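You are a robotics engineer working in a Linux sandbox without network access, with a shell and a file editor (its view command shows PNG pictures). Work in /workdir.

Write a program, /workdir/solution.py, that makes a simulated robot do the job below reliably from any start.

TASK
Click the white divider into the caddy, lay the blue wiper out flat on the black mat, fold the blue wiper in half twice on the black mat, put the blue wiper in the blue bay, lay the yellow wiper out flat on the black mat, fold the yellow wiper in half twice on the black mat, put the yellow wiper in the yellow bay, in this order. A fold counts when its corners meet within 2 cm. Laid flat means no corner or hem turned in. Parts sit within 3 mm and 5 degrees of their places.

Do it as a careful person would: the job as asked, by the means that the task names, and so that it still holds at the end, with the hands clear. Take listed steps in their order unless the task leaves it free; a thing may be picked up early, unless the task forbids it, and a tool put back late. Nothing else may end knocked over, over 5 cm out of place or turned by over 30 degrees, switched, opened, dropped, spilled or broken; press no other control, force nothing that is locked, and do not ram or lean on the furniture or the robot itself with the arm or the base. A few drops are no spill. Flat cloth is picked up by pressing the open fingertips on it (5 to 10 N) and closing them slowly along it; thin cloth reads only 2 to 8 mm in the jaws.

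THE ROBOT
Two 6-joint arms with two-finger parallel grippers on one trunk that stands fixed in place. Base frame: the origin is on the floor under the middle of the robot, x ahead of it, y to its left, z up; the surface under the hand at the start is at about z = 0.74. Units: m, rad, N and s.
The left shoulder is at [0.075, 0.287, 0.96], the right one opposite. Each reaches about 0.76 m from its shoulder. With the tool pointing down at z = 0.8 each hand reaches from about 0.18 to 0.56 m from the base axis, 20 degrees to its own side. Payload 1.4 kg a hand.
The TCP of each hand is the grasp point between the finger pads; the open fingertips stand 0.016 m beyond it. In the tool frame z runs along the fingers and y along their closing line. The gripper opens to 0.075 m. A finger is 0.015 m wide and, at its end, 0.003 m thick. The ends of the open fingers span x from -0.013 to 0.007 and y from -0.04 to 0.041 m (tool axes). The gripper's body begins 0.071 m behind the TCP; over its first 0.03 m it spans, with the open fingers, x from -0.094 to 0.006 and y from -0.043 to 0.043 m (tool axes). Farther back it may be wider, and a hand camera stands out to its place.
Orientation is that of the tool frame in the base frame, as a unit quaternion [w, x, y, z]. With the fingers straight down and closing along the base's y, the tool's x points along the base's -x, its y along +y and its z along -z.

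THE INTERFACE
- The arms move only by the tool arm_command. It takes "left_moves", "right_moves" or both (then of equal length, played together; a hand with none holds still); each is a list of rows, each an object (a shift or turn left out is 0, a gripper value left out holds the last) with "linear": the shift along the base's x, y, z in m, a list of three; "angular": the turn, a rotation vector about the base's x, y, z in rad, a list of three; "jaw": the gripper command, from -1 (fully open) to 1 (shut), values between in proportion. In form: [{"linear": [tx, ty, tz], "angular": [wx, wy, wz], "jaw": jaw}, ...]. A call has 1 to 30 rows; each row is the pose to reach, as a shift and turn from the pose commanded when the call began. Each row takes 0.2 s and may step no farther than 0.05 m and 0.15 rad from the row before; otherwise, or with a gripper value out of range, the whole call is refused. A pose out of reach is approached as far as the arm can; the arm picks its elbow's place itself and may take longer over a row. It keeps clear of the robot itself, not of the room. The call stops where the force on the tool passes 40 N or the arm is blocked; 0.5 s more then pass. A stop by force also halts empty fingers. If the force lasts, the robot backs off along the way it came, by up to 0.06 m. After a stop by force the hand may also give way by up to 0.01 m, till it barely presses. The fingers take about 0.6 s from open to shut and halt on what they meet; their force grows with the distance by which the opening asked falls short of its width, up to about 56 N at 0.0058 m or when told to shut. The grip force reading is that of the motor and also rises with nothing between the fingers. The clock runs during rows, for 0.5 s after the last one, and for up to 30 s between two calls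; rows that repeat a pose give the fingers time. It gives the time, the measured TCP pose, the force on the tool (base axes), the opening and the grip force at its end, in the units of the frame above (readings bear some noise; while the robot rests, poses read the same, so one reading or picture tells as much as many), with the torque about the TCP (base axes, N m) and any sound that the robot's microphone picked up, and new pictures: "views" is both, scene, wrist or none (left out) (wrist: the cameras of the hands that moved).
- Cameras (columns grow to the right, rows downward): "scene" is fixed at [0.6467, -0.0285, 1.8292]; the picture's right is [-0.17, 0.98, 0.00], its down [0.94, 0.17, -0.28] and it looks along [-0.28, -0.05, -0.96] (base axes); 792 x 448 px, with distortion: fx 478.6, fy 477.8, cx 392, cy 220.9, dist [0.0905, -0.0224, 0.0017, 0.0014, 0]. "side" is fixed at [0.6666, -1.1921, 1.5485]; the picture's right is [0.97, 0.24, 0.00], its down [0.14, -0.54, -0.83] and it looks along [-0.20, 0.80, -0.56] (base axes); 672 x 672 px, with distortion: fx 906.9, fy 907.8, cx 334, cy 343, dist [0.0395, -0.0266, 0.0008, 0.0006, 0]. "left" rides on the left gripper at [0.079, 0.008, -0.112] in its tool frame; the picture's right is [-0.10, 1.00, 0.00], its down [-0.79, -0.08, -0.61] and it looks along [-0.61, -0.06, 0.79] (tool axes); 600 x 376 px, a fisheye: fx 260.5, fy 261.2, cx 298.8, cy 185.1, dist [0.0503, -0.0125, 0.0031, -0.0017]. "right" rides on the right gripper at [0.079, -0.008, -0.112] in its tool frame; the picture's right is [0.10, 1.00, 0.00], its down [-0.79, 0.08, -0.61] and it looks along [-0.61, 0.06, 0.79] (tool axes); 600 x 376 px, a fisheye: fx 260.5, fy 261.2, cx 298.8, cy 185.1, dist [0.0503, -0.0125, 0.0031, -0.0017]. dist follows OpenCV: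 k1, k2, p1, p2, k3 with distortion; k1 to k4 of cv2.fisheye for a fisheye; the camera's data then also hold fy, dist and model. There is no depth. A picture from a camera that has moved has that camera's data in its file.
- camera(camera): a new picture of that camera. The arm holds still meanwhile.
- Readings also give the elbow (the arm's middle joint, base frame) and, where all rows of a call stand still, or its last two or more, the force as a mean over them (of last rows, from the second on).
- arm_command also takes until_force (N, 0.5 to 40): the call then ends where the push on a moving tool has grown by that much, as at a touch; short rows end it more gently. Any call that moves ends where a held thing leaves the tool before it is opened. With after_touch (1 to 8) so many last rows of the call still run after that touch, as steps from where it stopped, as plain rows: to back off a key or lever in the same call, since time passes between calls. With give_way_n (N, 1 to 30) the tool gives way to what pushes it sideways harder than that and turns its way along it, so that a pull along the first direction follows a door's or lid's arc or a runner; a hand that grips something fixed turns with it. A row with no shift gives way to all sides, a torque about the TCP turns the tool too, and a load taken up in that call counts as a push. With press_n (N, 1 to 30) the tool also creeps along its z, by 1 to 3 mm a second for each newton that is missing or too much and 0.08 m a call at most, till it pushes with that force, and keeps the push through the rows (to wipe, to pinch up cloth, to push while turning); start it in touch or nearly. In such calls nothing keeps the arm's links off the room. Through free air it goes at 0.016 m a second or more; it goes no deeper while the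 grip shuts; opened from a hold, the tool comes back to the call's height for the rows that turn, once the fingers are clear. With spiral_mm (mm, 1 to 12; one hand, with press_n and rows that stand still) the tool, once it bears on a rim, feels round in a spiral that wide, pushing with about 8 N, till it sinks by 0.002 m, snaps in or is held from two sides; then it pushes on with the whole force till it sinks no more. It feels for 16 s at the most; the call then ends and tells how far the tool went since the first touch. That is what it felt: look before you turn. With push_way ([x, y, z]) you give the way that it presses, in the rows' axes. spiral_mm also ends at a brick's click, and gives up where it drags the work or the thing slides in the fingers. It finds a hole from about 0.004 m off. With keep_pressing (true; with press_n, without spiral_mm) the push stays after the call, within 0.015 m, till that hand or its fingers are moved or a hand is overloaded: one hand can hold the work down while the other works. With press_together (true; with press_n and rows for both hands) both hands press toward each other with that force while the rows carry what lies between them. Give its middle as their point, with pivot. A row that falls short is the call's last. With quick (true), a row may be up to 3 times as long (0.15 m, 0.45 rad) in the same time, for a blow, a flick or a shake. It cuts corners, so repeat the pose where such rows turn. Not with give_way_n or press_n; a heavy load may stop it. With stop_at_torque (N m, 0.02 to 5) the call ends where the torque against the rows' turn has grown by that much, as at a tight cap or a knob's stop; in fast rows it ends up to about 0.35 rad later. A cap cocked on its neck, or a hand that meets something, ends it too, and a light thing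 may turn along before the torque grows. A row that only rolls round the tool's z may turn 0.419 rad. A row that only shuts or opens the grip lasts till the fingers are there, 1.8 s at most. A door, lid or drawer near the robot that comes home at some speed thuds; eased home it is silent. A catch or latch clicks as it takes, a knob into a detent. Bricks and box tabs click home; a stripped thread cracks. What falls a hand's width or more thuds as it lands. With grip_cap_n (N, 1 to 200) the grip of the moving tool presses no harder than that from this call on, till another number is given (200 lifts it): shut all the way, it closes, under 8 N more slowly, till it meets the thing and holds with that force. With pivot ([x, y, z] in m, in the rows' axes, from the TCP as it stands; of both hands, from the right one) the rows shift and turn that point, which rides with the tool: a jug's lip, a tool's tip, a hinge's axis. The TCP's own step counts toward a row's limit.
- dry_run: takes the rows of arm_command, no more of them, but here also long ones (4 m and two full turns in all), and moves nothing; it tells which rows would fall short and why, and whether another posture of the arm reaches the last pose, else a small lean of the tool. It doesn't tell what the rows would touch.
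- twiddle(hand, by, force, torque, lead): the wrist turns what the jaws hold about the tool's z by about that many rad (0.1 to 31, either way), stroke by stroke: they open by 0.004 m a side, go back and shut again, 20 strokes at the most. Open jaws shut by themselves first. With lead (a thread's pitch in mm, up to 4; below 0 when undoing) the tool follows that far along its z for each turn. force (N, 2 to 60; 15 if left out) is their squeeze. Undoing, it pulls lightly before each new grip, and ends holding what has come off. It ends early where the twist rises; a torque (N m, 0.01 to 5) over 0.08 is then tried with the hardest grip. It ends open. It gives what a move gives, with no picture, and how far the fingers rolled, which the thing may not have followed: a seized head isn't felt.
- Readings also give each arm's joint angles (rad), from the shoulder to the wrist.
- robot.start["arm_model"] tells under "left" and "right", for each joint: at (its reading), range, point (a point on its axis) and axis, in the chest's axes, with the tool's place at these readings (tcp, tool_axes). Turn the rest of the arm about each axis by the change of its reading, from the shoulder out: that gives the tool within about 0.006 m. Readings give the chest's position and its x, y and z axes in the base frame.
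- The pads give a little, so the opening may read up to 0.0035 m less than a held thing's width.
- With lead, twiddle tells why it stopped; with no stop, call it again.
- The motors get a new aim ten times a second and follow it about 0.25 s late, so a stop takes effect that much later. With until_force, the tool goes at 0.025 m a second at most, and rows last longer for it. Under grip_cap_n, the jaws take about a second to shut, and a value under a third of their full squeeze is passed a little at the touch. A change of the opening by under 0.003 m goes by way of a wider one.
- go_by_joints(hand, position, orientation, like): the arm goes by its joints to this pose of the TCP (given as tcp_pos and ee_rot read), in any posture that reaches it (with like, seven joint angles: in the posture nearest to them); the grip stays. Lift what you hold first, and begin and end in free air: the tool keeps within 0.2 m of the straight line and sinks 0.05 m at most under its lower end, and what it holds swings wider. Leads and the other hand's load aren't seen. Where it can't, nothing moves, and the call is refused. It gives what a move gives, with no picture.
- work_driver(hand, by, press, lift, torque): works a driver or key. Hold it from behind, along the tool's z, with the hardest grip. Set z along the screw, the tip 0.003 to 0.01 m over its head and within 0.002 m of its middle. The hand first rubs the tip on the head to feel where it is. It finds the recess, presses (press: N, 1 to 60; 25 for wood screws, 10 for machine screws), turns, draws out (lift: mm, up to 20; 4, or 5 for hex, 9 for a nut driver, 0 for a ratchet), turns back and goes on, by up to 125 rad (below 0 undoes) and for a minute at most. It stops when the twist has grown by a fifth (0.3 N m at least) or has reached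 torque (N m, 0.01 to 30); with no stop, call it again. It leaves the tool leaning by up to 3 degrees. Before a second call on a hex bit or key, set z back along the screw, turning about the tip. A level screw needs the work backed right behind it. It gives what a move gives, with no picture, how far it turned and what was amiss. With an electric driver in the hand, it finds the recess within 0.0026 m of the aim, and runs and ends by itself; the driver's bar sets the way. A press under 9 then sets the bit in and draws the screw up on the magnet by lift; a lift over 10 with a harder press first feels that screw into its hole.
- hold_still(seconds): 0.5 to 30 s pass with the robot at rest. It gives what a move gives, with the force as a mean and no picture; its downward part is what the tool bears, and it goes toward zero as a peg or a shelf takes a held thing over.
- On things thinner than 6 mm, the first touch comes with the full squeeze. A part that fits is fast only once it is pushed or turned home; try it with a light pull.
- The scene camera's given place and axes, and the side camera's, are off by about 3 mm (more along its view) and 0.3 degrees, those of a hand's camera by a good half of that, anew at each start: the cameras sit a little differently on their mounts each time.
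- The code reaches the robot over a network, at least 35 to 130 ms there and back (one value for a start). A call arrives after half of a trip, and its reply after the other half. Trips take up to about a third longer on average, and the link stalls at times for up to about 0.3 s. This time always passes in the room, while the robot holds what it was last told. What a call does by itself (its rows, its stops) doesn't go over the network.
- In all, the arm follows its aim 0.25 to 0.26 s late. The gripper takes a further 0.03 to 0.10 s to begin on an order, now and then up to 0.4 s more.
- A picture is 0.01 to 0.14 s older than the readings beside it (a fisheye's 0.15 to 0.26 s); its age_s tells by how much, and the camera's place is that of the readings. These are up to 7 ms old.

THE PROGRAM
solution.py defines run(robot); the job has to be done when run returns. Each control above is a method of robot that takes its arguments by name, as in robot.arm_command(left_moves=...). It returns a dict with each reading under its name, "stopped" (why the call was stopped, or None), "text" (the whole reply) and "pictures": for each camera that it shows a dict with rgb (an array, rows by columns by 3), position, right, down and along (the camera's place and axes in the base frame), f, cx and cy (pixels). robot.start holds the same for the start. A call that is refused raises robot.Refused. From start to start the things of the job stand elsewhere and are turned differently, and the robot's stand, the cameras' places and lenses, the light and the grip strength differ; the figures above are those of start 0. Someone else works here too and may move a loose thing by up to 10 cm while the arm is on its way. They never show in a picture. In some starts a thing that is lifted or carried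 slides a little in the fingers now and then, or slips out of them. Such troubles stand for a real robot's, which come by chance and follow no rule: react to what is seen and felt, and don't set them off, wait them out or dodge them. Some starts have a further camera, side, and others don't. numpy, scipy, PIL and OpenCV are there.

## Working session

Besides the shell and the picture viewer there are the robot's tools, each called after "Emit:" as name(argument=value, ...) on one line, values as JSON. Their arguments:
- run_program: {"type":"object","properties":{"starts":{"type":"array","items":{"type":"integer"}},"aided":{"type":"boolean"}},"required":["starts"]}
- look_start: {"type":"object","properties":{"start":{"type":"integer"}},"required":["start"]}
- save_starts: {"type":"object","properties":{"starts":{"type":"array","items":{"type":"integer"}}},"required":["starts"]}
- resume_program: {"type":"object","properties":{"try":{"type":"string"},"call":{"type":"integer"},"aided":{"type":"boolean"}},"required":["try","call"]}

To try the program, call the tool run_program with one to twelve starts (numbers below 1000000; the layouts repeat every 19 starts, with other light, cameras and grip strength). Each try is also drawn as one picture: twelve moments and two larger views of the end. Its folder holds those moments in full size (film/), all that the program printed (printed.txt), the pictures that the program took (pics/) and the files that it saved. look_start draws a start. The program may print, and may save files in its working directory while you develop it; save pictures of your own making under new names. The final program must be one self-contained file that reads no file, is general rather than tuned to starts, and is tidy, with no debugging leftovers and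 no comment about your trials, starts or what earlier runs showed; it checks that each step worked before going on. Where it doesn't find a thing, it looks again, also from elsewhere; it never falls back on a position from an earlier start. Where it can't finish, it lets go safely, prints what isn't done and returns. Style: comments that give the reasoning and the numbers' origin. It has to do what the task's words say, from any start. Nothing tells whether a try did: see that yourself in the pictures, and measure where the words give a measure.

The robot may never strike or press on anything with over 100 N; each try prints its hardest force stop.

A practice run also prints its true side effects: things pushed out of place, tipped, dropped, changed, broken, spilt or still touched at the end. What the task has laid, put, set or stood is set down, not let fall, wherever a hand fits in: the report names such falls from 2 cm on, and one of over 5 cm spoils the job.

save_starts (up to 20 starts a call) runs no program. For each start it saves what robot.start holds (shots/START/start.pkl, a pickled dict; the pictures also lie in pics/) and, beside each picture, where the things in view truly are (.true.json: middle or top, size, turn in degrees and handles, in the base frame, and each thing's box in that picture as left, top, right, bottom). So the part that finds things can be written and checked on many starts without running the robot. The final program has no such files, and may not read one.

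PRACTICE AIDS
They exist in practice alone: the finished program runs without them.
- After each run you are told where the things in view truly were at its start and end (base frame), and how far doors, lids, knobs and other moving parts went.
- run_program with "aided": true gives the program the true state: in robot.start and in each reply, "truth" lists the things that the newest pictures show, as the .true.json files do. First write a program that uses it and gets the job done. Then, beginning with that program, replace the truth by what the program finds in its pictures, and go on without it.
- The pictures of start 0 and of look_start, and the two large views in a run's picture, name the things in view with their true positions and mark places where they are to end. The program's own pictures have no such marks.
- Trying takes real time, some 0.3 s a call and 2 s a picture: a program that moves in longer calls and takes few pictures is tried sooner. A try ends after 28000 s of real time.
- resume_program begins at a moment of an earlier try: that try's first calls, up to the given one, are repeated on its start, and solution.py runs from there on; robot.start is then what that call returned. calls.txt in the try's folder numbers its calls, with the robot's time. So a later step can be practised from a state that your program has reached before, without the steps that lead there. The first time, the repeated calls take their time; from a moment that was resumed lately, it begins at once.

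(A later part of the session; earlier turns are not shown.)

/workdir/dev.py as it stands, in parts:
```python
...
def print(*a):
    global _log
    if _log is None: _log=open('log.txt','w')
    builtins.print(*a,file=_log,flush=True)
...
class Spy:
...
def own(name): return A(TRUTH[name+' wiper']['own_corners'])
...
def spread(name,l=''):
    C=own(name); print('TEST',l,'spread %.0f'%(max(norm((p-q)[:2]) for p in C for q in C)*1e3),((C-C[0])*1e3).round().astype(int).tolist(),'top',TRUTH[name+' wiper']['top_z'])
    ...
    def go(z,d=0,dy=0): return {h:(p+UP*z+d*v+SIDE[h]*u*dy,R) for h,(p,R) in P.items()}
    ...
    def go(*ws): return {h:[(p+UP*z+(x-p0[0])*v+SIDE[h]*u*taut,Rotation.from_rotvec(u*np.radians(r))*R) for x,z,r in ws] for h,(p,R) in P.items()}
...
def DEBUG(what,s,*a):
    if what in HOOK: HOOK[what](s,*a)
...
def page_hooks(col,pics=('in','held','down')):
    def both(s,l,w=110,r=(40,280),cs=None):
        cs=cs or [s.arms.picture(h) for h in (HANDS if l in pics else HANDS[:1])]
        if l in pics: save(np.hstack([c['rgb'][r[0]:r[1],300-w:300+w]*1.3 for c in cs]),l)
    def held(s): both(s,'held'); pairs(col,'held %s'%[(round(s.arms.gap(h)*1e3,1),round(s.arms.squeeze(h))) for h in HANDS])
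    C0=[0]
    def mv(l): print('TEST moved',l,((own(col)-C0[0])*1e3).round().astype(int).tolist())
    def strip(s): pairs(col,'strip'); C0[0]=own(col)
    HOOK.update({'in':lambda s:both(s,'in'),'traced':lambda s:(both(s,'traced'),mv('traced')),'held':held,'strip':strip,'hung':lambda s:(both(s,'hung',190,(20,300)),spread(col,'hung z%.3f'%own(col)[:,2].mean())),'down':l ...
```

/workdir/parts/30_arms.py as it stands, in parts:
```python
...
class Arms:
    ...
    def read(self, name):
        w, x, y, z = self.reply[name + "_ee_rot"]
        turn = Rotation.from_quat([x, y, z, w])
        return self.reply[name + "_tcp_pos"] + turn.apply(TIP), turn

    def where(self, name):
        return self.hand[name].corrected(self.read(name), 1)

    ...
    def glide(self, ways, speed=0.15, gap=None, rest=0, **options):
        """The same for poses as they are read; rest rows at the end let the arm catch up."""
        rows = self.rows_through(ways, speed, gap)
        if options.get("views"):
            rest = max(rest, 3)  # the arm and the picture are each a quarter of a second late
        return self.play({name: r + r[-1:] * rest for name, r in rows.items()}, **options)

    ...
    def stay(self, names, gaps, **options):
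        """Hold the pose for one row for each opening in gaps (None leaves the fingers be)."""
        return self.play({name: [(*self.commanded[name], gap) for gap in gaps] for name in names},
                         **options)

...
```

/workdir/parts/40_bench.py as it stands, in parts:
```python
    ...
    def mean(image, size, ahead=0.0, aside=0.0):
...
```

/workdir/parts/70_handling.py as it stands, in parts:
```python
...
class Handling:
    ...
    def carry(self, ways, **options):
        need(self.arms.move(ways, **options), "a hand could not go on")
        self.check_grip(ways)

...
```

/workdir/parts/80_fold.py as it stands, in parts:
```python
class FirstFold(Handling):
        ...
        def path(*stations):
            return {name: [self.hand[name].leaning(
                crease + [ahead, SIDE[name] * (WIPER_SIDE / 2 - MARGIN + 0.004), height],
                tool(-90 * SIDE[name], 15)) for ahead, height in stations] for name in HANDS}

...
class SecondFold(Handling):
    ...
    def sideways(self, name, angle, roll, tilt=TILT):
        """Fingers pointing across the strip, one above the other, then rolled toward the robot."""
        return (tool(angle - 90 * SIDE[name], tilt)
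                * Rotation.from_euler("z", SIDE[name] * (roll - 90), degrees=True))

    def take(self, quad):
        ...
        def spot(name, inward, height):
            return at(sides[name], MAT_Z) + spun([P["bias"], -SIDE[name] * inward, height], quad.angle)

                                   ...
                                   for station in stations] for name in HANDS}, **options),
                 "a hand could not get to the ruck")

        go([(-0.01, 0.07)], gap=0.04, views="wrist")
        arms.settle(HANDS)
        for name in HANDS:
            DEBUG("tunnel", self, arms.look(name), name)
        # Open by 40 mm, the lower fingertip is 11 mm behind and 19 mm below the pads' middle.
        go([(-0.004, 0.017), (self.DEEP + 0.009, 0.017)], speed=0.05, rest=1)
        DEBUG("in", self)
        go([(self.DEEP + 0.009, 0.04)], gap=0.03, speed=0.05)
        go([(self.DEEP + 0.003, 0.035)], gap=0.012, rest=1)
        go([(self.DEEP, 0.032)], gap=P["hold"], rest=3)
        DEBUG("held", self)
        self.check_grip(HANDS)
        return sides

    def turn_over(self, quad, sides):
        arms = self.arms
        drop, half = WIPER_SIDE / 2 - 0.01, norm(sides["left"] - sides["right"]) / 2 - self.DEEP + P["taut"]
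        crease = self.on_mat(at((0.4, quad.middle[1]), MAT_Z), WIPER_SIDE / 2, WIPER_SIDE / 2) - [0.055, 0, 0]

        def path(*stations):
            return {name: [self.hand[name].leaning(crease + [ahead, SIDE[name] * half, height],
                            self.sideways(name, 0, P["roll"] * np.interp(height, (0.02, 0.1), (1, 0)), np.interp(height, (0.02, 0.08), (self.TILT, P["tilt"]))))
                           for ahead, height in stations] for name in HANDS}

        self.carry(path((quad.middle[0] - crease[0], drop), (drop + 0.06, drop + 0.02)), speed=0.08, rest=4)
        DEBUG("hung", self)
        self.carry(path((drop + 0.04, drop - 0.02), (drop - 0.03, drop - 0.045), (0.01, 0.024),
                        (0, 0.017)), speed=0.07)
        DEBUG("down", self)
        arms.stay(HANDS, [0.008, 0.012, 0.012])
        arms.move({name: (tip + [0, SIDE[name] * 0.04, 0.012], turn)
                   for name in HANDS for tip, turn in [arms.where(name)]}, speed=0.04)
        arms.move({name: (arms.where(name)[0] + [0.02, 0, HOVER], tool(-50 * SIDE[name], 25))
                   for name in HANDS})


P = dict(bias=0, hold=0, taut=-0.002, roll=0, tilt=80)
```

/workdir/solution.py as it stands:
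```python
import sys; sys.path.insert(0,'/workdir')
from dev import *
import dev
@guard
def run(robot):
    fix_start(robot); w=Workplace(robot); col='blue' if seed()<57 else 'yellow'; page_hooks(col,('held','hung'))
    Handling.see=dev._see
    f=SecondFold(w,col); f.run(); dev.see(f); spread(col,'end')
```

```bash
cd /workdir && mkdir -p tmp/x; cat > lg <<'E'
#!/bin/bash
# lg first last [height] [regex] [lines]: sheet + short log
cd /workdir; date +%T; D=""; G=(); for n in $(seq -f %03g $1 $2); do D="$D $(ls -d runs/${n}_*)"; G+=("runs/${n}_*/s[0-9]*.png"); done
python3 sn.py 1950 ${3:-260} "${G[@]}"
for d in $D; do echo "== ${d#runs/} $(tail -1 $d/calls.txt | cut -d' ' -f1-3)"; grep -E "${4:->>|Trouble|Error|TEST|line }" $d/log.txt | grep -v 'TEST still\|raise Tr\|dev.py", line 36\|in need' | sed 's/^TEST //; s/^ *//; s/out of reach, approached as far as the arm can//; s/File "\/workdir\/parts\///' | cut -c1-${W:-170}; done | head -${5:-70}
E
cat sn.py | head -8; ./lg 89 91 230 '>>|Trouble|Error|TEST (strip p|d|h|e|m)|line '
```

```text
import sys,glob,os,re
from lib0 import *
# sn.py ncols height patterns : flow layout of snapshots
n=int(sys.argv[1]); H=int(sys.argv[2]); rows=[[]]; w=0
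for p in sys.argv[3:]:
    last=None
    for f in sorted(glob.glob(p),key=lambda f:[int(x) for x in re.findall(r'\d+',f)]):
        im=cv2.imread(f); k=H/im.shape[0]; im=cv2.resize(im,(int(im.shape[1]*k),H),interpolation=cv2.INTER_AREA if k<1 else cv2.INTER_CUBIC)
17:49:32
== 089_start2 107 309.2 s
strip pairs [ 6.  4. -1.] [ 3.  2. -5.] top 0.753
strip pairs [ 6.  3. -1.] [ 4.  1. -5.] top 0.753
held [(2.0, 55), (2.2, 55)] pairs [ 7.  2. -1.] [ 3.  1. -6.] top 0.785
hung z0.768 spread 70 [[0, 0, 0], [-60, 7, -5], [-70, -1, -3], [-1, -6, 15]] top 0.899
down spread 41 [[0, 0, 0], [-33, 11, 1], [-41, 4, 0], [-9, -2, 1]] top 0.77
end spread 41 [[0, 0, 0], [-33, 11, 0], [-41, 4, 0], [-10, -2, 1]] top 0.766
== 090_start42 74 209.5 s
strip pairs [11.  0. -2.] [4. 3. 1.] top 0.755
strip pairs [11. -1. -2.] [5. 1. 1.] top 0.755
held [(1.7, 58), (1.9, 58)] pairs [12. -2. -2.] [4. 1. 1.] top 0.783
hung z0.775 spread 79 [[0, 0, 0], [-78, 9, 5], [-73, -4, 5], [-3, 1, 18]] top 0.898
down spread 42 [[0, 0, 0], [-33, 5, 0], [-42, -1, 1], [-12, 2, 2]] top 0.768
end spread 42 [[0, 0, 0], [-32, 4, 0], [-42, -2, 2], [-12, 1, 2]] top 0.766
== 091_start63 81 221.7 s
strip pairs [ 4. -5.  3.] [5. 0. 2.] top 0.756
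strip pairs [ 2. -4.  3.] [5. 0. 2.] top 0.755
held [(2.4, 6), (1.8, 56)] pairs [ 2. -3.  4.] [7. 0. 2.] top 0.783
hung z0.775 spread 99 [[0, 0, 0], [-99, -6, 12], [-91, 3, -5], [-8, 9, -4]] top 0.897
down spread 61 [[0, 0, 0], [-60, -11, -1], [-36, -2, -7], [-4, 4, -3]] top 0.772
end spread 58 [[0, 0, 0], [-58, -6, 0], [-35, 1, -6], [-2, 4, -3]] top 0.764
```

View /workdir/tmp/a.png

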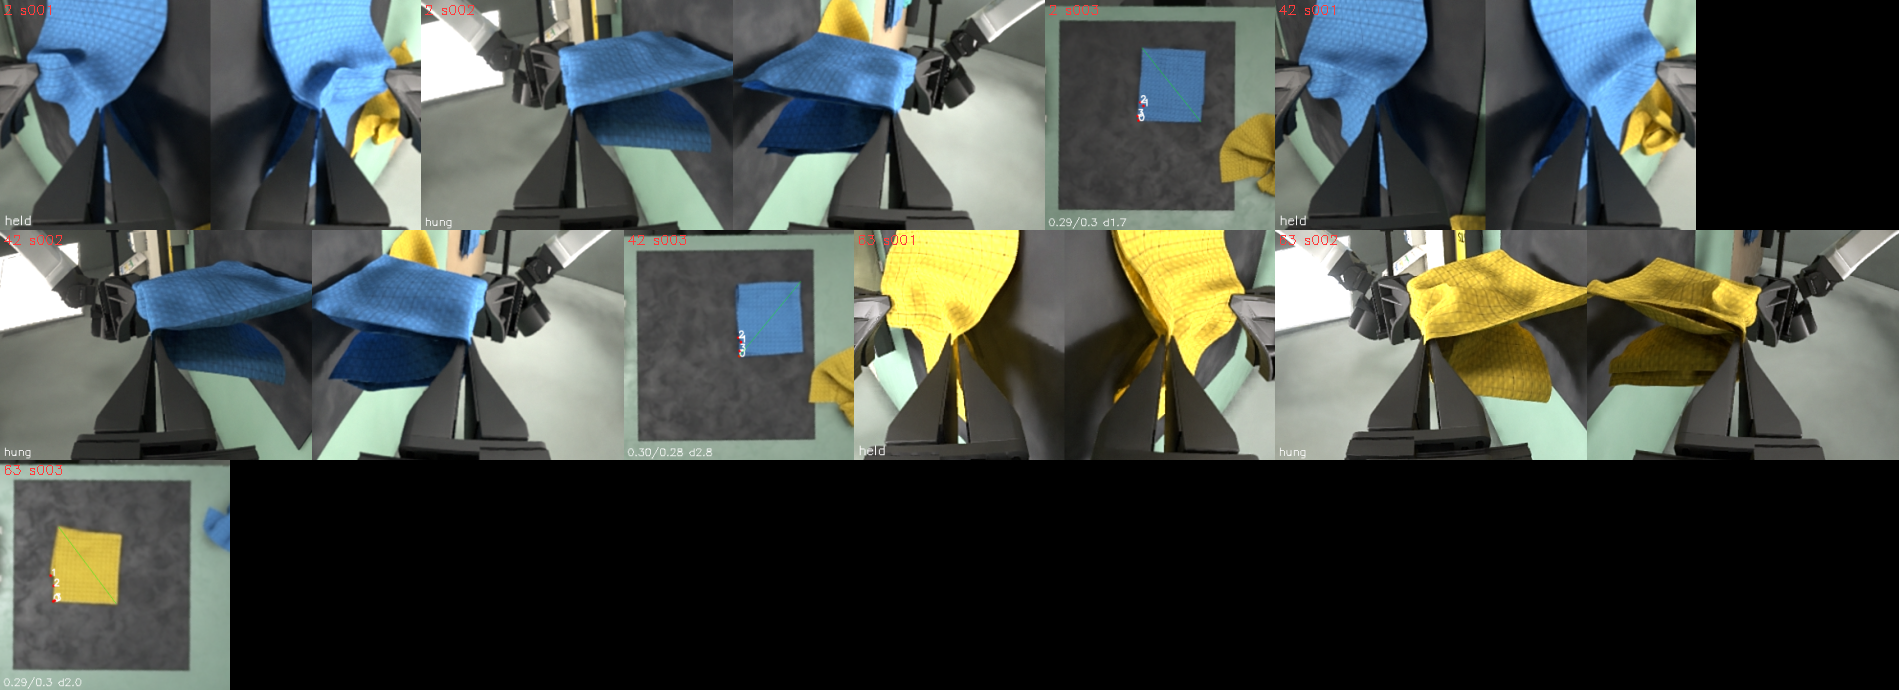

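```bash
cd /workdir && python3 - <<'E'
p='parts/80_fold.py'; s=open(p).read()
s=s.replace('P["roll"] * np.interp(height, (0.02, 0.1), (1, 0))','P["roll"]')
s=s.replace("(drop + 0.06, drop + 0.02)), speed=0.08, rest=4)\n        DEBUG(\"hung\", self)","(drop + 0.06, drop + 0.03)), speed=0.08, rest=4)\n        DEBUG(\"hung\", self)")
s=s.replace("path((drop + 0.04, drop - 0.02), (drop - 0.03, drop - 0.045), (0.01, 0.024),\n                        (0, 0.017))","path((drop + 0.02, drop - 0.005), (drop - 0.03, drop - 0.04), (0.01, 0.027),\n                        (0, 0.02))")
s=s.replace("roll=0, tilt","roll=55, tilt")
open(p,'w').write(s)
E
for r in 089 090 091; do grep -E "overview/park" runs/$r*/log.txt | cut -c1-5 | tr '\n' ';'; done
```

```text
#9 ov;#31 o;#8 ov;#30 o;#8 ov;#30 o;
```

Emit:
resume_program(try="089_start2", call=85, aided=true)

```text
start 2: the program ran to its end; ended at 310 s after 24 calls; force stops 0; side effects: none; picture: runs/092_start2/film.png
truly, at the start (base frame, m): white divider middle [0.424, -0.333, 0.771], turned 2.0 degrees; blue wiper middle [0.321, 0.248, 0.762], its own corners [[0.276, 0.338, 0.741], [0.282, 0.236, 0.741], [0.331, 0.142, 0.741], [0.39, 0.315, 0.743]], 30% lying open; black mat top [0.47, -0.09, 0.743], turned -90.0 degrees; blue bay top [0.356, -0.46, 0.744], turned -90.0 degrees; yellow wiper middle [0.576, 0.195, 0.758], its own corners [[0.566, 0.26, 0.741], [0.625, 0.181, 0.741], [0.621, 0.081, 0.744], [0.458, 0.233, 0.741]], 33% lying open; yellow bay top [0.544, -0.46, 0.744], turned -90.0 degrees; wiper caddy middle [0.45, -0.46, 0.758], turned -90.0 degrees
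truly, at the end (base frame, m): white divider middle [0.424, -0.333, 0.771], turned 2.0 degrees; blue wiper middle [0.393, -0.037, 0.75], its own corners [[0.464, -0.101, 0.744], [0.447, -0.111, 0.748], [0.443, -0.116, 0.744], [0.448, -0.107, 0.75]], 26% lying open; black mat top [0.47, -0.09, 0.743], turned -90.0 degrees; blue bay top [0.356, -0.46, 0.744], turned -90.0 degrees; yellow wiper middle [0.576, 0.195, 0.758], its own corners [[0.566, 0.26, 0.741], [0.625, 0.181, 0.741], [0.621, 0.081, 0.744], [0.458, 0.233, 0.741]], 33% lying open; yellow bay top [0.544, -0.46, 0.744], turned -90.0 degrees; wiper caddy middle [0.45, -0.46, 0.758], turned -90.0 degrees; folded blue t-shirt middle [0.452, 0.801, 0.769], turned -89.0 degrees
```

Emit:
resume_program(try="090_start42", call=52, aided=true)

```text
start 42: the program ran to its end; ended at 215 s after 24 calls; force stops 0; side effects: none; picture: runs/093_start42/film.png
truly, at the start (base frame, m): white divider middle [0.428, -0.382, 0.771], turned -3.0 degrees; blue wiper middle [0.319, 0.212, 0.76], its own corners [[0.259, 0.302, 0.741], [0.279, 0.21, 0.741], [0.308, 0.121, 0.741], [0.396, 0.278, 0.743]], 29% lying open; black mat top [0.47, -0.14, 0.743], turned -90.0 degrees; blue bay top [0.356, -0.51, 0.744], turned -90.0 degrees; yellow wiper middle [0.588, 0.162, 0.758], its own corners [[0.612, 0.222, 0.743], [0.636, 0.136, 0.741], [0.6, 0.046, 0.745], [0.488, 0.24, 0.741]], 32% lying open; yellow bay top [0.544, -0.51, 0.744], turned -90.0 degrees; wiper caddy middle [0.45, -0.51, 0.758], turned -90.0 degrees
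truly, at the end (base frame, m): white divider middle [0.428, -0.382, 0.771], turned -3.0 degrees; blue wiper middle [0.401, -0.047, 0.751], its own corners [[0.463, -0.118, 0.749], [0.459, -0.111, 0.744], [0.438, -0.109, 0.755], [0.447, -0.118, 0.756]], 24% lying open; black mat top [0.47, -0.14, 0.743], turned -90.0 degrees; blue bay top [0.356, -0.51, 0.744], turned -90.0 degrees; yellow wiper middle [0.588, 0.161, 0.758], its own corners [[0.612, 0.222, 0.743], [0.636, 0.136, 0.741], [0.6, 0.045, 0.745], [0.488, 0.24, 0.741]], 32% lying open; yellow bay top [0.544, -0.51, 0.744], turned -90.0 degrees; wiper caddy middle [0.45, -0.51, 0.758], turned -90.0 degrees; folded blue t-shirt middle [0.452, 0.751, 0.769], turned -89.0 degrees; folded blue t-shirt middle [0.46, 0.742, 0.749], turned -91.0 degrees
```

Emit:
resume_program(try="091_start63", call=59, aided=true)

```text
start 63: the program ran to its end; ended at 206 s after 9 calls; force stops 1, the hardest at 40 N; side effects: wiper yellow is still touched; picture: runs/094_start63/film.png
truly, at the start (base frame, m): white divider middle [0.374, -0.18, 0.771], turned 0.0 degrees; blue wiper middle [0.258, 0.406, 0.758], its own corners [[0.194, 0.498, 0.741], [0.236, 0.398, 0.741], [0.264, 0.302, 0.741], [0.332, 0.482, 0.743]], 32% lying open; black mat top [0.42, 0.06, 0.743], turned -90.0 degrees; blue bay top [0.306, -0.31, 0.744], turned -90.0 degrees; yellow wiper middle [0.522, 0.423, 0.757], its own corners [[0.493, 0.494, 0.741], [0.582, 0.436, 0.741], [0.597, 0.344, 0.741], [0.404, 0.427, 0.741]], 34% lying open; yellow bay top [0.494, -0.31, 0.744], turned -90.0 degrees; wiper caddy middle [0.4, -0.31, 0.758], turned -90.0 degrees
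truly, at the end (base frame, m): white divider middle [0.374, -0.18, 0.771], turned 0.0 degrees; blue wiper middle [0.258, 0.406, 0.758], its own corners [[0.194, 0.498, 0.741], [0.236, 0.398, 0.741], [0.264, 0.302, 0.741], [0.333, 0.481, 0.743]], 32% lying open; black mat top [0.42, 0.06, 0.743], turned -90.0 degrees; yellow wiper middle [0.447, 0.004, 0.747], its own corners [[0.575, -0.067, 0.751], [0.322, -0.059, 0.746], [0.317, -0.059, 0.744], [0.572, -0.064, 0.747]], 45% lying open; yellow bay top [0.494, -0.31, 0.744], turned -90.0 degrees; wiper caddy middle [0.4, -0.31, 0.758], turned -90.0 degrees
EXC
```

```bash
cd /workdir && ./lg 92 94 200 '>>|Trouble|Error|TEST (d|h|e|m)|line '
```

```text
17:54:38
== 092_start2 109 310.4 s
held [(1.6, 55), (2.2, 55)] pairs [ 6.  2. -1.] [ 4. -1. -8.] top 0.784
hung z0.784 spread 36 [[0, 0, 0], [-18, -7, -22], [-26, -13, -25], [9, -6, 21]] top 0.925
down spread 24 [[0, 0, 0], [-16, -10, 6], [-20, -14, 0], [-16, -6, 7]] top 0.791
end spread 26 [[0, 0, 0], [-17, -10, 4], [-21, -15, 0], [-16, -6, 6]] top 0.78
== 093_start42 76 214.8 s
held [(1.6, 58), (1.8, 59)] pairs [12. -3. -2.] [5. 0. 1.] top 0.782
hung z0.793 spread 58 [[0, 0, 0], [-57, 10, -15], [-51, 2, -28], [-10, -1, 25]] top 0.928
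down spread 27 [[0, 0, 0], [-3, 8, -5], [-25, 10, 6], [-16, 1, 7]] top 0.787
end spread 27 [[0, 0, 0], [-4, 7, -5], [-25, 9, 6], [-16, 0, 7]] top 0.777
== 094_start63 68 206.0 s
>> stopped in row 11 (right hand): the force on the tool passed its limit at 40 N (the readings are from after the stop); the commanded pose is now the measured one
File "solution.py", line 8, in run
80_fold.py", line 43, in run
80_fold.py", line 88, in take
80_fold.py", line 79, in go
dev.Trouble: a hand could not get to the ruck
```

View /workdir/tmp/a.png

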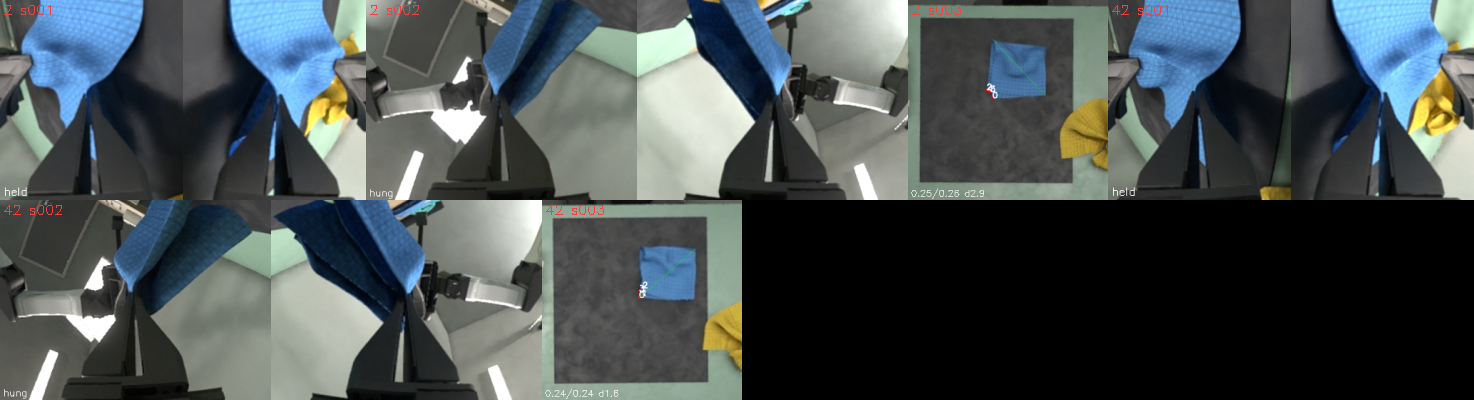

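```bash
cd /workdir && grep -B3 "stopped in row" runs/094*/log.txt | cut -c1-190 | head -3; python3 - <<'E'
p='parts/80_fold.py'; s=open(p).read()
s=s.replace('self.sideways(name, 0, P["roll"], np','self.sideways(name, 0, roll, np').replace("""(self.TILT, P["tilt"]))))
                           for ahead, height in stations]""","""(self.TILT, P["tilt"]))))
                           for ahead, height, roll in stations]""")
a=s.index("        self.carry(path((quad.middle[0]"); b=s.index('        DEBUG("down", self)')
s=s[:a]+'''        self.carry(path((quad.middle[0] - crease[0] + 0.03, 0.11, 0), (0.21, 0.18, P["roll"])), speed=0.08, rest=4)
        DEBUG("hung", self)
        self.carry(path((0.195, 0.165, P["roll"]), (0.145, 0.14, P["roll"]), (0.09, 0.1, 0), (0.01, 0.024, 0),
                        (0, 0.017, 0)), speed=0.07)
'''+s[b:]
s=s.replace("drop, half = WIPER_SIDE / 2 - 0.01, norm(","half = norm(")
s=s.replace("""        go([(-0.004, 0.017), (self.DEEP + 0.009, 0.017)], speed=0.05, rest=1)
""","""        go([(-0.004, 0.026)], speed=0.06)
        arms.stay(HANDS, [None] * 4, press_n=2)
        arms.glide({name: (tip + spot(name, self.DEEP + 0.015, 0) - spot(name, 0, 0), turn)
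                    for name, (tip, turn) in arms.commanded.items()}, speed=0.04, rest=1, press_n=2)
""")
s=s.replace("bias=0, hold","bias=0.017, hold")
open(p,'w').write(s)
p='dev.py'; s=open(p).read()
s=s.replace("spread(col,'hung z%.3f'%own(col)[:,2].mean())","print('TEST hung',((own(col)-s.arms.where('right')[0])*1e3).round().astype(int).tolist())")
open(p,'w').write(s)
E
sed -i "s/('held','hung')/('in',)/" solution.py
```

```text
   look l [-0.6  6.3  2.1] [ 4.  10.2  3.7] change [ 0.3  0.3 -0.4] [ 0.7 -0.9 -0.7] sd 2.2
   look r [ 0.   0.4 -0.3] [-0.2  0.9  2.8] change [ 0.1 -0.3 -0. ] [1.3 1.9 3.1] sd 3.5
#9 take/go/glide t206(+2.8) | l [0.4407, 0.0651, 0.7689] F[-1.5, -1.5, 0.9] gap 38.8 g0 | r [0.4415, -0.0564, 0.7709] F[-0.4, -0.1, 1.0] gap 39.2 g0
```

Emit:
resume_program(try="089_start2", call=85, aided=true)

```text
start 2: the program ran to its end; ended at 293 s after 17 calls; force stops 1, the hardest at 40 N; side effects: wiper blue is still touched; picture: runs/095_start2/film.png
truly, at the start (base frame, m): white divider middle [0.424, -0.333, 0.771], turned 2.0 degrees; blue wiper middle [0.321, 0.248, 0.762], its own corners [[0.276, 0.338, 0.741], [0.282, 0.236, 0.741], [0.331, 0.142, 0.741], [0.39, 0.315, 0.743]], 30% lying open; black mat top [0.47, -0.09, 0.743], turned -90.0 degrees; blue bay top [0.356, -0.46, 0.744], turned -90.0 degrees; yellow wiper middle [0.576, 0.195, 0.758], its own corners [[0.566, 0.26, 0.741], [0.625, 0.181, 0.741], [0.621, 0.081, 0.744], [0.458, 0.233, 0.741]], 33% lying open; yellow bay top [0.544, -0.46, 0.744], turned -90.0 degrees; wiper caddy middle [0.45, -0.46, 0.758], turned -90.0 degrees
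truly, at the end (base frame, m): white divider middle [0.424, -0.333, 0.771], turned 2.0 degrees; blue wiper middle [0.456, -0.034, 0.748], its own corners [[0.583, -0.105, 0.744], [0.327, -0.098, 0.744], [0.324, -0.098, 0.75], [0.576, -0.107, 0.745]], 45% lying open; black mat top [0.47, -0.09, 0.743], turned -90.0 degrees; blue bay top [0.356, -0.46, 0.744], turned -90.0 degrees; yellow wiper middle [0.576, 0.195, 0.758], its own corners [[0.566, 0.26, 0.741], [0.625, 0.181, 0.741], [0.621, 0.081, 0.744], [0.458, 0.233, 0.741]], 33% lying open; yellow bay top [0.544, -0.46, 0.744], turned -90.0 degrees; wiper caddy middle [0.45, -0.46, 0.758], turned -90.0 degrees
EXC
```

Emit:
resume_program(try="090_start42", call=52, aided=true)

```text
start 42: the program ran to its end; ended at 218 s after 25 calls; force stops 1, the hardest at 40 N; side effects: none; picture: runs/096_start42/film.png
truly, at the start (base frame, m): white divider middle [0.428, -0.382, 0.771], turned -3.0 degrees; blue wiper middle [0.319, 0.212, 0.76], its own corners [[0.259, 0.302, 0.741], [0.279, 0.21, 0.741], [0.308, 0.121, 0.741], [0.396, 0.278, 0.743]], 29% lying open; black mat top [0.47, -0.14, 0.743], turned -90.0 degrees; blue bay top [0.356, -0.51, 0.744], turned -90.0 degrees; yellow wiper middle [0.588, 0.162, 0.758], its own corners [[0.612, 0.222, 0.743], [0.636, 0.136, 0.741], [0.6, 0.046, 0.745], [0.488, 0.24, 0.741]], 32% lying open; yellow bay top [0.544, -0.51, 0.744], turned -90.0 degrees; wiper caddy middle [0.45, -0.51, 0.758], turned -90.0 degrees
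truly, at the end (base frame, m): white divider middle [0.428, -0.382, 0.771], turned -3.0 degrees; blue wiper middle [0.424, -0.026, 0.752], its own corners [[0.514, -0.014, 0.767], [0.524, 0.024, 0.744], [0.466, -0.13, 0.757], [0.453, -0.091, 0.745]], 33% lying open; black mat top [0.47, -0.14, 0.743], turned -90.0 degrees; blue bay top [0.356, -0.51, 0.744], turned -90.0 degrees; yellow wiper middle [0.587, 0.16, 0.757], its own corners [[0.612, 0.222, 0.744], [0.636, 0.136, 0.741], [0.6, 0.045, 0.745], [0.488, 0.241, 0.741]], 32% lying open; yellow bay top [0.544, -0.51, 0.744], turned -90.0 degrees; wiper caddy middle [0.45, -0.51, 0.758], turned -90.0 degrees; folded blue t-shirt middle [0.452, 0.751, 0.769], turned -89.0 degrees; folded blue t-shirt middle [0.46, 0.742, 0.749], turned -91.0 degrees
```

Emit:
resume_program(try="091_start63", call=59, aided=true)

```text
start 63: the program ran to its end; ended at 229 s after 25 calls; force stops 1, the hardest at 40 N; side effects: none; picture: runs/097_start63/film.png
truly, at the start (base frame, m): white divider middle [0.374, -0.18, 0.771], turned 0.0 degrees; blue wiper middle [0.258, 0.406, 0.758], its own corners [[0.194, 0.498, 0.741], [0.236, 0.398, 0.741], [0.264, 0.302, 0.741], [0.332, 0.482, 0.743]], 32% lying open; black mat top [0.42, 0.06, 0.743], turned -90.0 degrees; blue bay top [0.306, -0.31, 0.744], turned -90.0 degrees; yellow wiper middle [0.522, 0.423, 0.757], its own corners [[0.493, 0.494, 0.741], [0.582, 0.436, 0.741], [0.597, 0.344, 0.741], [0.404, 0.427, 0.741]], 34% lying open; yellow bay top [0.494, -0.31, 0.744], turned -90.0 degrees; wiper caddy middle [0.4, -0.31, 0.758], turned -90.0 degrees
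truly, at the end (base frame, m): white divider middle [0.374, -0.182, 0.771], turned 1.0 degrees; blue wiper middle [0.258, 0.406, 0.758], its own corners [[0.194, 0.498, 0.741], [0.236, 0.398, 0.741], [0.264, 0.302, 0.741], [0.333, 0.481, 0.743]], 32% lying open; black mat top [0.42, 0.06, 0.743], turned -90.0 degrees; blue bay top [0.306, -0.31, 0.744], turned -90.0 degrees; yellow wiper middle [0.406, 0.034, 0.753], its own corners [[0.48, -0.045, 0.749], [0.45, -0.052, 0.75], [0.487, 0.017, 0.744], [0.501, 0.086, 0.749]], 30% lying open; yellow bay top [0.494, -0.31, 0.744], turned -90.0 degrees; wiper caddy middle [0.4, -0.31, 0.758], turned -90.0 degrees
```

```bash
cd /workdir && ./lg 95 97 230 '>>|Trouble|Error|TEST (h|e|m)|line '; grep -h "take/glide\|take/go" runs/097*/log.txt | cut -c1-170
```

```text
17:59:18
== 095_start2 102 292.9 s
>> stopped in row 5 (right hand): the force on the tool passed its limit at 40 N (the readings are from after the stop); the commanded pose is now the measured one
held [(0.1, 42), (1.7, 54)] pairs [ 7.  2. -1.] [ 3.  0. -6.] top 0.782
File "solution.py", line 8, in run
80_fold.py", line 43, in run
80_fold.py", line 97, in take
70_handling.py", line 125, in check_grip
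dev.Trouble: it is not in the fingers
== 096_start42 77 218.1 s
>> stopped in row 4 (right hand): the force on the tool passed its limit at 40 N (the readings are from after the stop); the commanded pose is now the measured one
held [(1.2, 58), (1.6, 58)] pairs [18.  0. -2.] [5. 1. 0.] top 0.777
hung [[51, 67, -155], [11, 65, -173], [-3, -26, -147], [30, -4, -92]]
end spread 165 [[0, 0, 0], [10, 38, -23], [-48, -116, -10], [-61, -77, -22]] top 0.783
== 097_start63 84 228.7 s
>> stopped in row 5 (left hand): the force on the tool passed its limit at 40 N (the readings are from after the stop); the commanded pose is now the measured one
held [(1.8, 56), (1.7, 56)] pairs [ 3. -4.  4.] [7. 0. 2.] top 0.779
hung [[59, -17, -86], [-20, -12, -143], [-1, 34, -179], [41, 102, -157]]
end spread 147 [[0, 0, 0], [-30, -7, 1], [7, 62, -5], [21, 131, 0]] top 0.785
#8 take/go/glide t199(+4.0) | l [0.4596, 0.0931, 0.8165] F[1.85, -0.13, -0.42] gap 39.5 g0 | r [0.459, -0.0843, 0.8222] F[0.51, -0.09, -0.54] gap 40.3 g0
#9 take/go/glide t200(+1.4) | l [0.458, 0.0843, 0.7751] F[-0.8, 0.9, 0.6] gap 39.5 g0 | r [0.4577, -0.0788, 0.7784] F[0.8, -0.2, 1.3] gap 40.3 g0
#11 take/glide t203(+1.4) | l [0.4595, 0.0708, 0.769] F[2.4, 1.6, 1.9] gap 39.4 g0 | r [0.4598, -0.0642, 0.7711] F[0.4, -0.2, 0.6] gap 40.3 g0
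#14 take/go/glide t204(+1.4) | l [0.4535, 0.0541, 0.7868] F[2.6, 1.0, -1.7] gap 29.7 g0 | r [0.4574, -0.0491, 0.7887] F[1.6, 0.0, -0.9] gap 30.3 g0
#15 take/go/glide t205(+1.0) | l [0.4552, 0.059, 0.783] F[-1.7, -0.1, 0.8] gap 11.8 g0 | r [0.4577, -0.0543, 0.7854] F[0.1, 0.8, 0.8] gap 12.2 g0
#16 take/go/glide t207(+1.4) | l [0.456, 0.062, 0.7797] F[-2.6, 0.17, 1.03] gap 1.8 g56 | r [0.4569, -0.0572, 0.7822] F[-0.24, -0.02, 0.84] gap 1.7 g56
```

View /workdir/tmp/a.png

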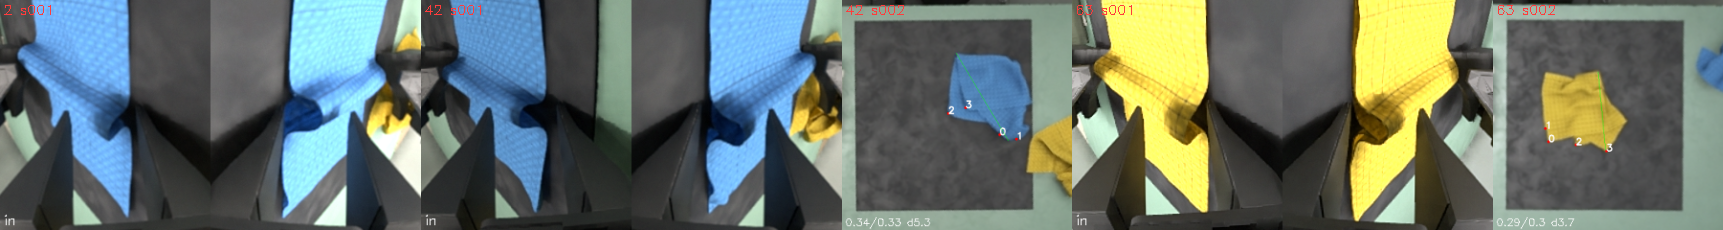

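```bash
cd /workdir; wc -l parts/*.py dev.py mock.py solution.py; cat parts/80_fold.py
```

```text
   132 parts/10_geometry.py
    98 parts/20_landmarks.py
   328 parts/30_arms.py
   185 parts/40_bench.py
   202 parts/50_divider.py
   133 parts/60_outline.py
   170 parts/70_handling.py
   164 parts/75_flat.py
   122 parts/80_fold.py
   325 dev.py
    35 mock.py
     8 solution.py
  1902 total
class FirstFold(Handling):
    """Lift the flat wiper by the middles of its side hems: its halves then hang equally long."""

    def run(self):
        quad = Quad(self.see())
        middles = {"left": quad.corners[2:].mean(0), "right": quad.corners[:2].mean(0)}
        across = heading(middles["left"] - middles["right"])
        self.pinch({name: self.hand[name].pose(
            self.surface(middles[name] - SIDE[name] * MARGIN * toward(across)),
            across - 90 - 90 * SIDE[name], 15) for name in HANDS})
        drop = WIPER_SIDE / 2 - 0.01
        crease = self.on_mat(SecondFold.STRIP - [0.02, 0, 0], WIPER_SIDE / 2, WIPER_SIDE)
        crease[0] -= WIPER_SIDE / 4 - 0.01

        def path(*stations):
            return {name: [self.hand[name].leaning(
                crease + [ahead, SIDE[name] * (WIPER_SIDE / 2 - MARGIN + 0.004), height],
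                tool(-90 * SIDE[name], 15)) for ahead, height in stations] for name in HANDS}

        self.arms.rise(HANDS, 0.06, speed=0.08)
        self.carry(path((drop + 0.07, drop + 0.02)), speed=0.08, rest=4)
        DEBUG("hung1", self)
        self.carry(path((drop + 0.035, drop - 0.015), (drop - 0.03, drop - 0.04), (0.01, 0.014),
                        (0, 0.007)), speed=0.07)
        self.let_go(HANDS, 0.035)


class SecondFold(Handling):
    """Take the strip's far end flat between the pads, and turn it over like a page.

    A pinch from above gets the upper ply alone. So each hand first pushes up a ruck near the end,
    then comes from the side and slips one finger into it, under both plies.
    """

    STRIP = np.array([0.44, -0.03, MAT_Z])  # here both hands reach both ends from their sides
    WIDE, NARROW = 0.072, 0.04  # between these openings the ruck rises 26 mm
    FLAP = 0.012 + WIDE / 2  # from the ruck's crown to the strip's end
    DEEP = 0.018  # how far the pads reach in from the strip's side
    TILT = 55  # the gripper's body then clears the mat by 2 cm

    def run(self):
        quad = self.line_up()
        self.turn_over(quad, self.take(quad))

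    def line_up(self):
        """Turn the strip clockwise to lie straight ahead, with its open side on the right."""
        wish = np.maximum(self.STRIP, self.bench.mat - [1, 0.04, 1])  # room beside the caddy
        place = self.on_mat(wish, WIPER_SIDE - 0.02, WIPER_SIDE / 2)
        for _ in range(4):
            quad = Quad(self.see())
            angle = quad.angle + 90 * (quad.sides[1] > quad.sides[0])
            print("TEST strip", (quad.sides * 1e3).round(), (quad.bluntness * 1e3).round(), round(quad.waviness * 1e3), round(angle), quad.middle - place)
            DEBUG("strip", self)
            if abs(angle) < 8 and np.all(abs(quad.middle - place) < (0.015, 0.02, 1)):
                return quad
            self.turn(quad.middle, place, quad.middle + spun([[0.07, 0.04, 0], [-0.09, -0.04, 0]], angle),
                      -angle)
        raise Trouble("the strip cannot be turned")

    def sideways(self, name, angle, roll, tilt=TILT):
        """Fingers pointing across the strip, one above the other, then rolled toward the robot."""
        return (tool(angle - 90 * SIDE[name], tilt)
                * Rotation.from_euler("z", SIDE[name] * (roll - 90), degrees=True))

    def take(self, quad):
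        arms = self.arms
        sides = {"left": quad.corners[2:].mean(0), "right": quad.corners[:2].mean(0)}

        def spot(name, inward, height):
            return at(sides[name], MAT_Z) + spun([P["bias"], -SIDE[name] * inward, height], quad.angle)

        self.touch({name: (spot(name, MARGIN + 0.002, 1.5 * PLY),
                           tool(quad.angle - 90 * SIDE[name], 28)) for name in HANDS},
                   self.WIDE, 5)
        arms.stay(HANDS, [*np.linspace(self.WIDE, self.NARROW, 4)[1:], self.NARROW], press_n=5)
        arms.rise(HANDS, 0.045, speed=0.06)

        def go(stations, **options):
            need(arms.move({name: [(spot(name, *station), self.sideways(name, quad.angle, 0))
                                   for station in stations] for name in HANDS}, **options),
                 "a hand could not get to the ruck")

        go([(-0.01, 0.07)], gap=0.04, views="wrist")
        arms.settle(HANDS)
        for name in HANDS:
            DEBUG("tunnel", self, arms.look(name), name)
        # Open by 40 mm, the lower fingertip is 11 mm behind and 19 mm below the pads' middle.
        go([(-0.004, 0.026)], speed=0.06)
        arms.stay(HANDS, [None] * 4, press_n=2)
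        arms.glide({name: (tip + spot(name, self.DEEP + 0.015, 0) - spot(name, 0, 0), turn)
                    for name, (tip, turn) in arms.commanded.items()}, speed=0.04, rest=1, press_n=2)
        DEBUG("in", self)
        go([(self.DEEP + 0.009, 0.04)], gap=0.03, speed=0.05)
        go([(self.DEEP + 0.003, 0.035)], gap=0.012, rest=1)
        go([(self.DEEP, 0.032)], gap=P["hold"], rest=3)
        DEBUG("held", self)
        self.check_grip(HANDS)
        return sides

    def turn_over(self, quad, sides):
        arms = self.arms
        half = norm(sides["left"] - sides["right"]) / 2 - self.DEEP + P["taut"]
        crease = self.on_mat(at((0.4, quad.middle[1]), MAT_Z), WIPER_SIDE / 2, WIPER_SIDE / 2) - [0.055, 0, 0]

        def path(*stations):
            return {name: [self.hand[name].leaning(crease + [ahead, SIDE[name] * half, height],
                            self.sideways(name, 0, roll, np.interp(height, (0.02, 0.08), (self.TILT, P["tilt"]))))
                           for ahead, height, roll in stations] for name in HANDS}

        self.carry(path((quad.middle[0] - crease[0] + 0.03, 0.11, 0), (0.21, 0.18, P["roll"])), speed=0.08, rest=4)
        DEBUG("hung", self)
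        self.carry(path((0.195, 0.165, P["roll"]), (0.145, 0.14, P["roll"]), (0.09, 0.1, 0), (0.01, 0.024, 0),
                        (0, 0.017, 0)), speed=0.07)
        DEBUG("down", self)
        arms.stay(HANDS, [0.008, 0.012, 0.012])
        arms.move({name: (tip + [0, SIDE[name] * 0.04, 0.012], turn)
                   for name in HANDS for tip, turn in [arms.where(name)]}, speed=0.04)
        arms.move({name: (arms.where(name)[0] + [0.02, 0, HOVER], tool(-50 * SIDE[name], 25))
                   for name in HANDS})


P = dict(bias=0.017, hold=0, taut=-0.002, roll=55, tilt=80)
```

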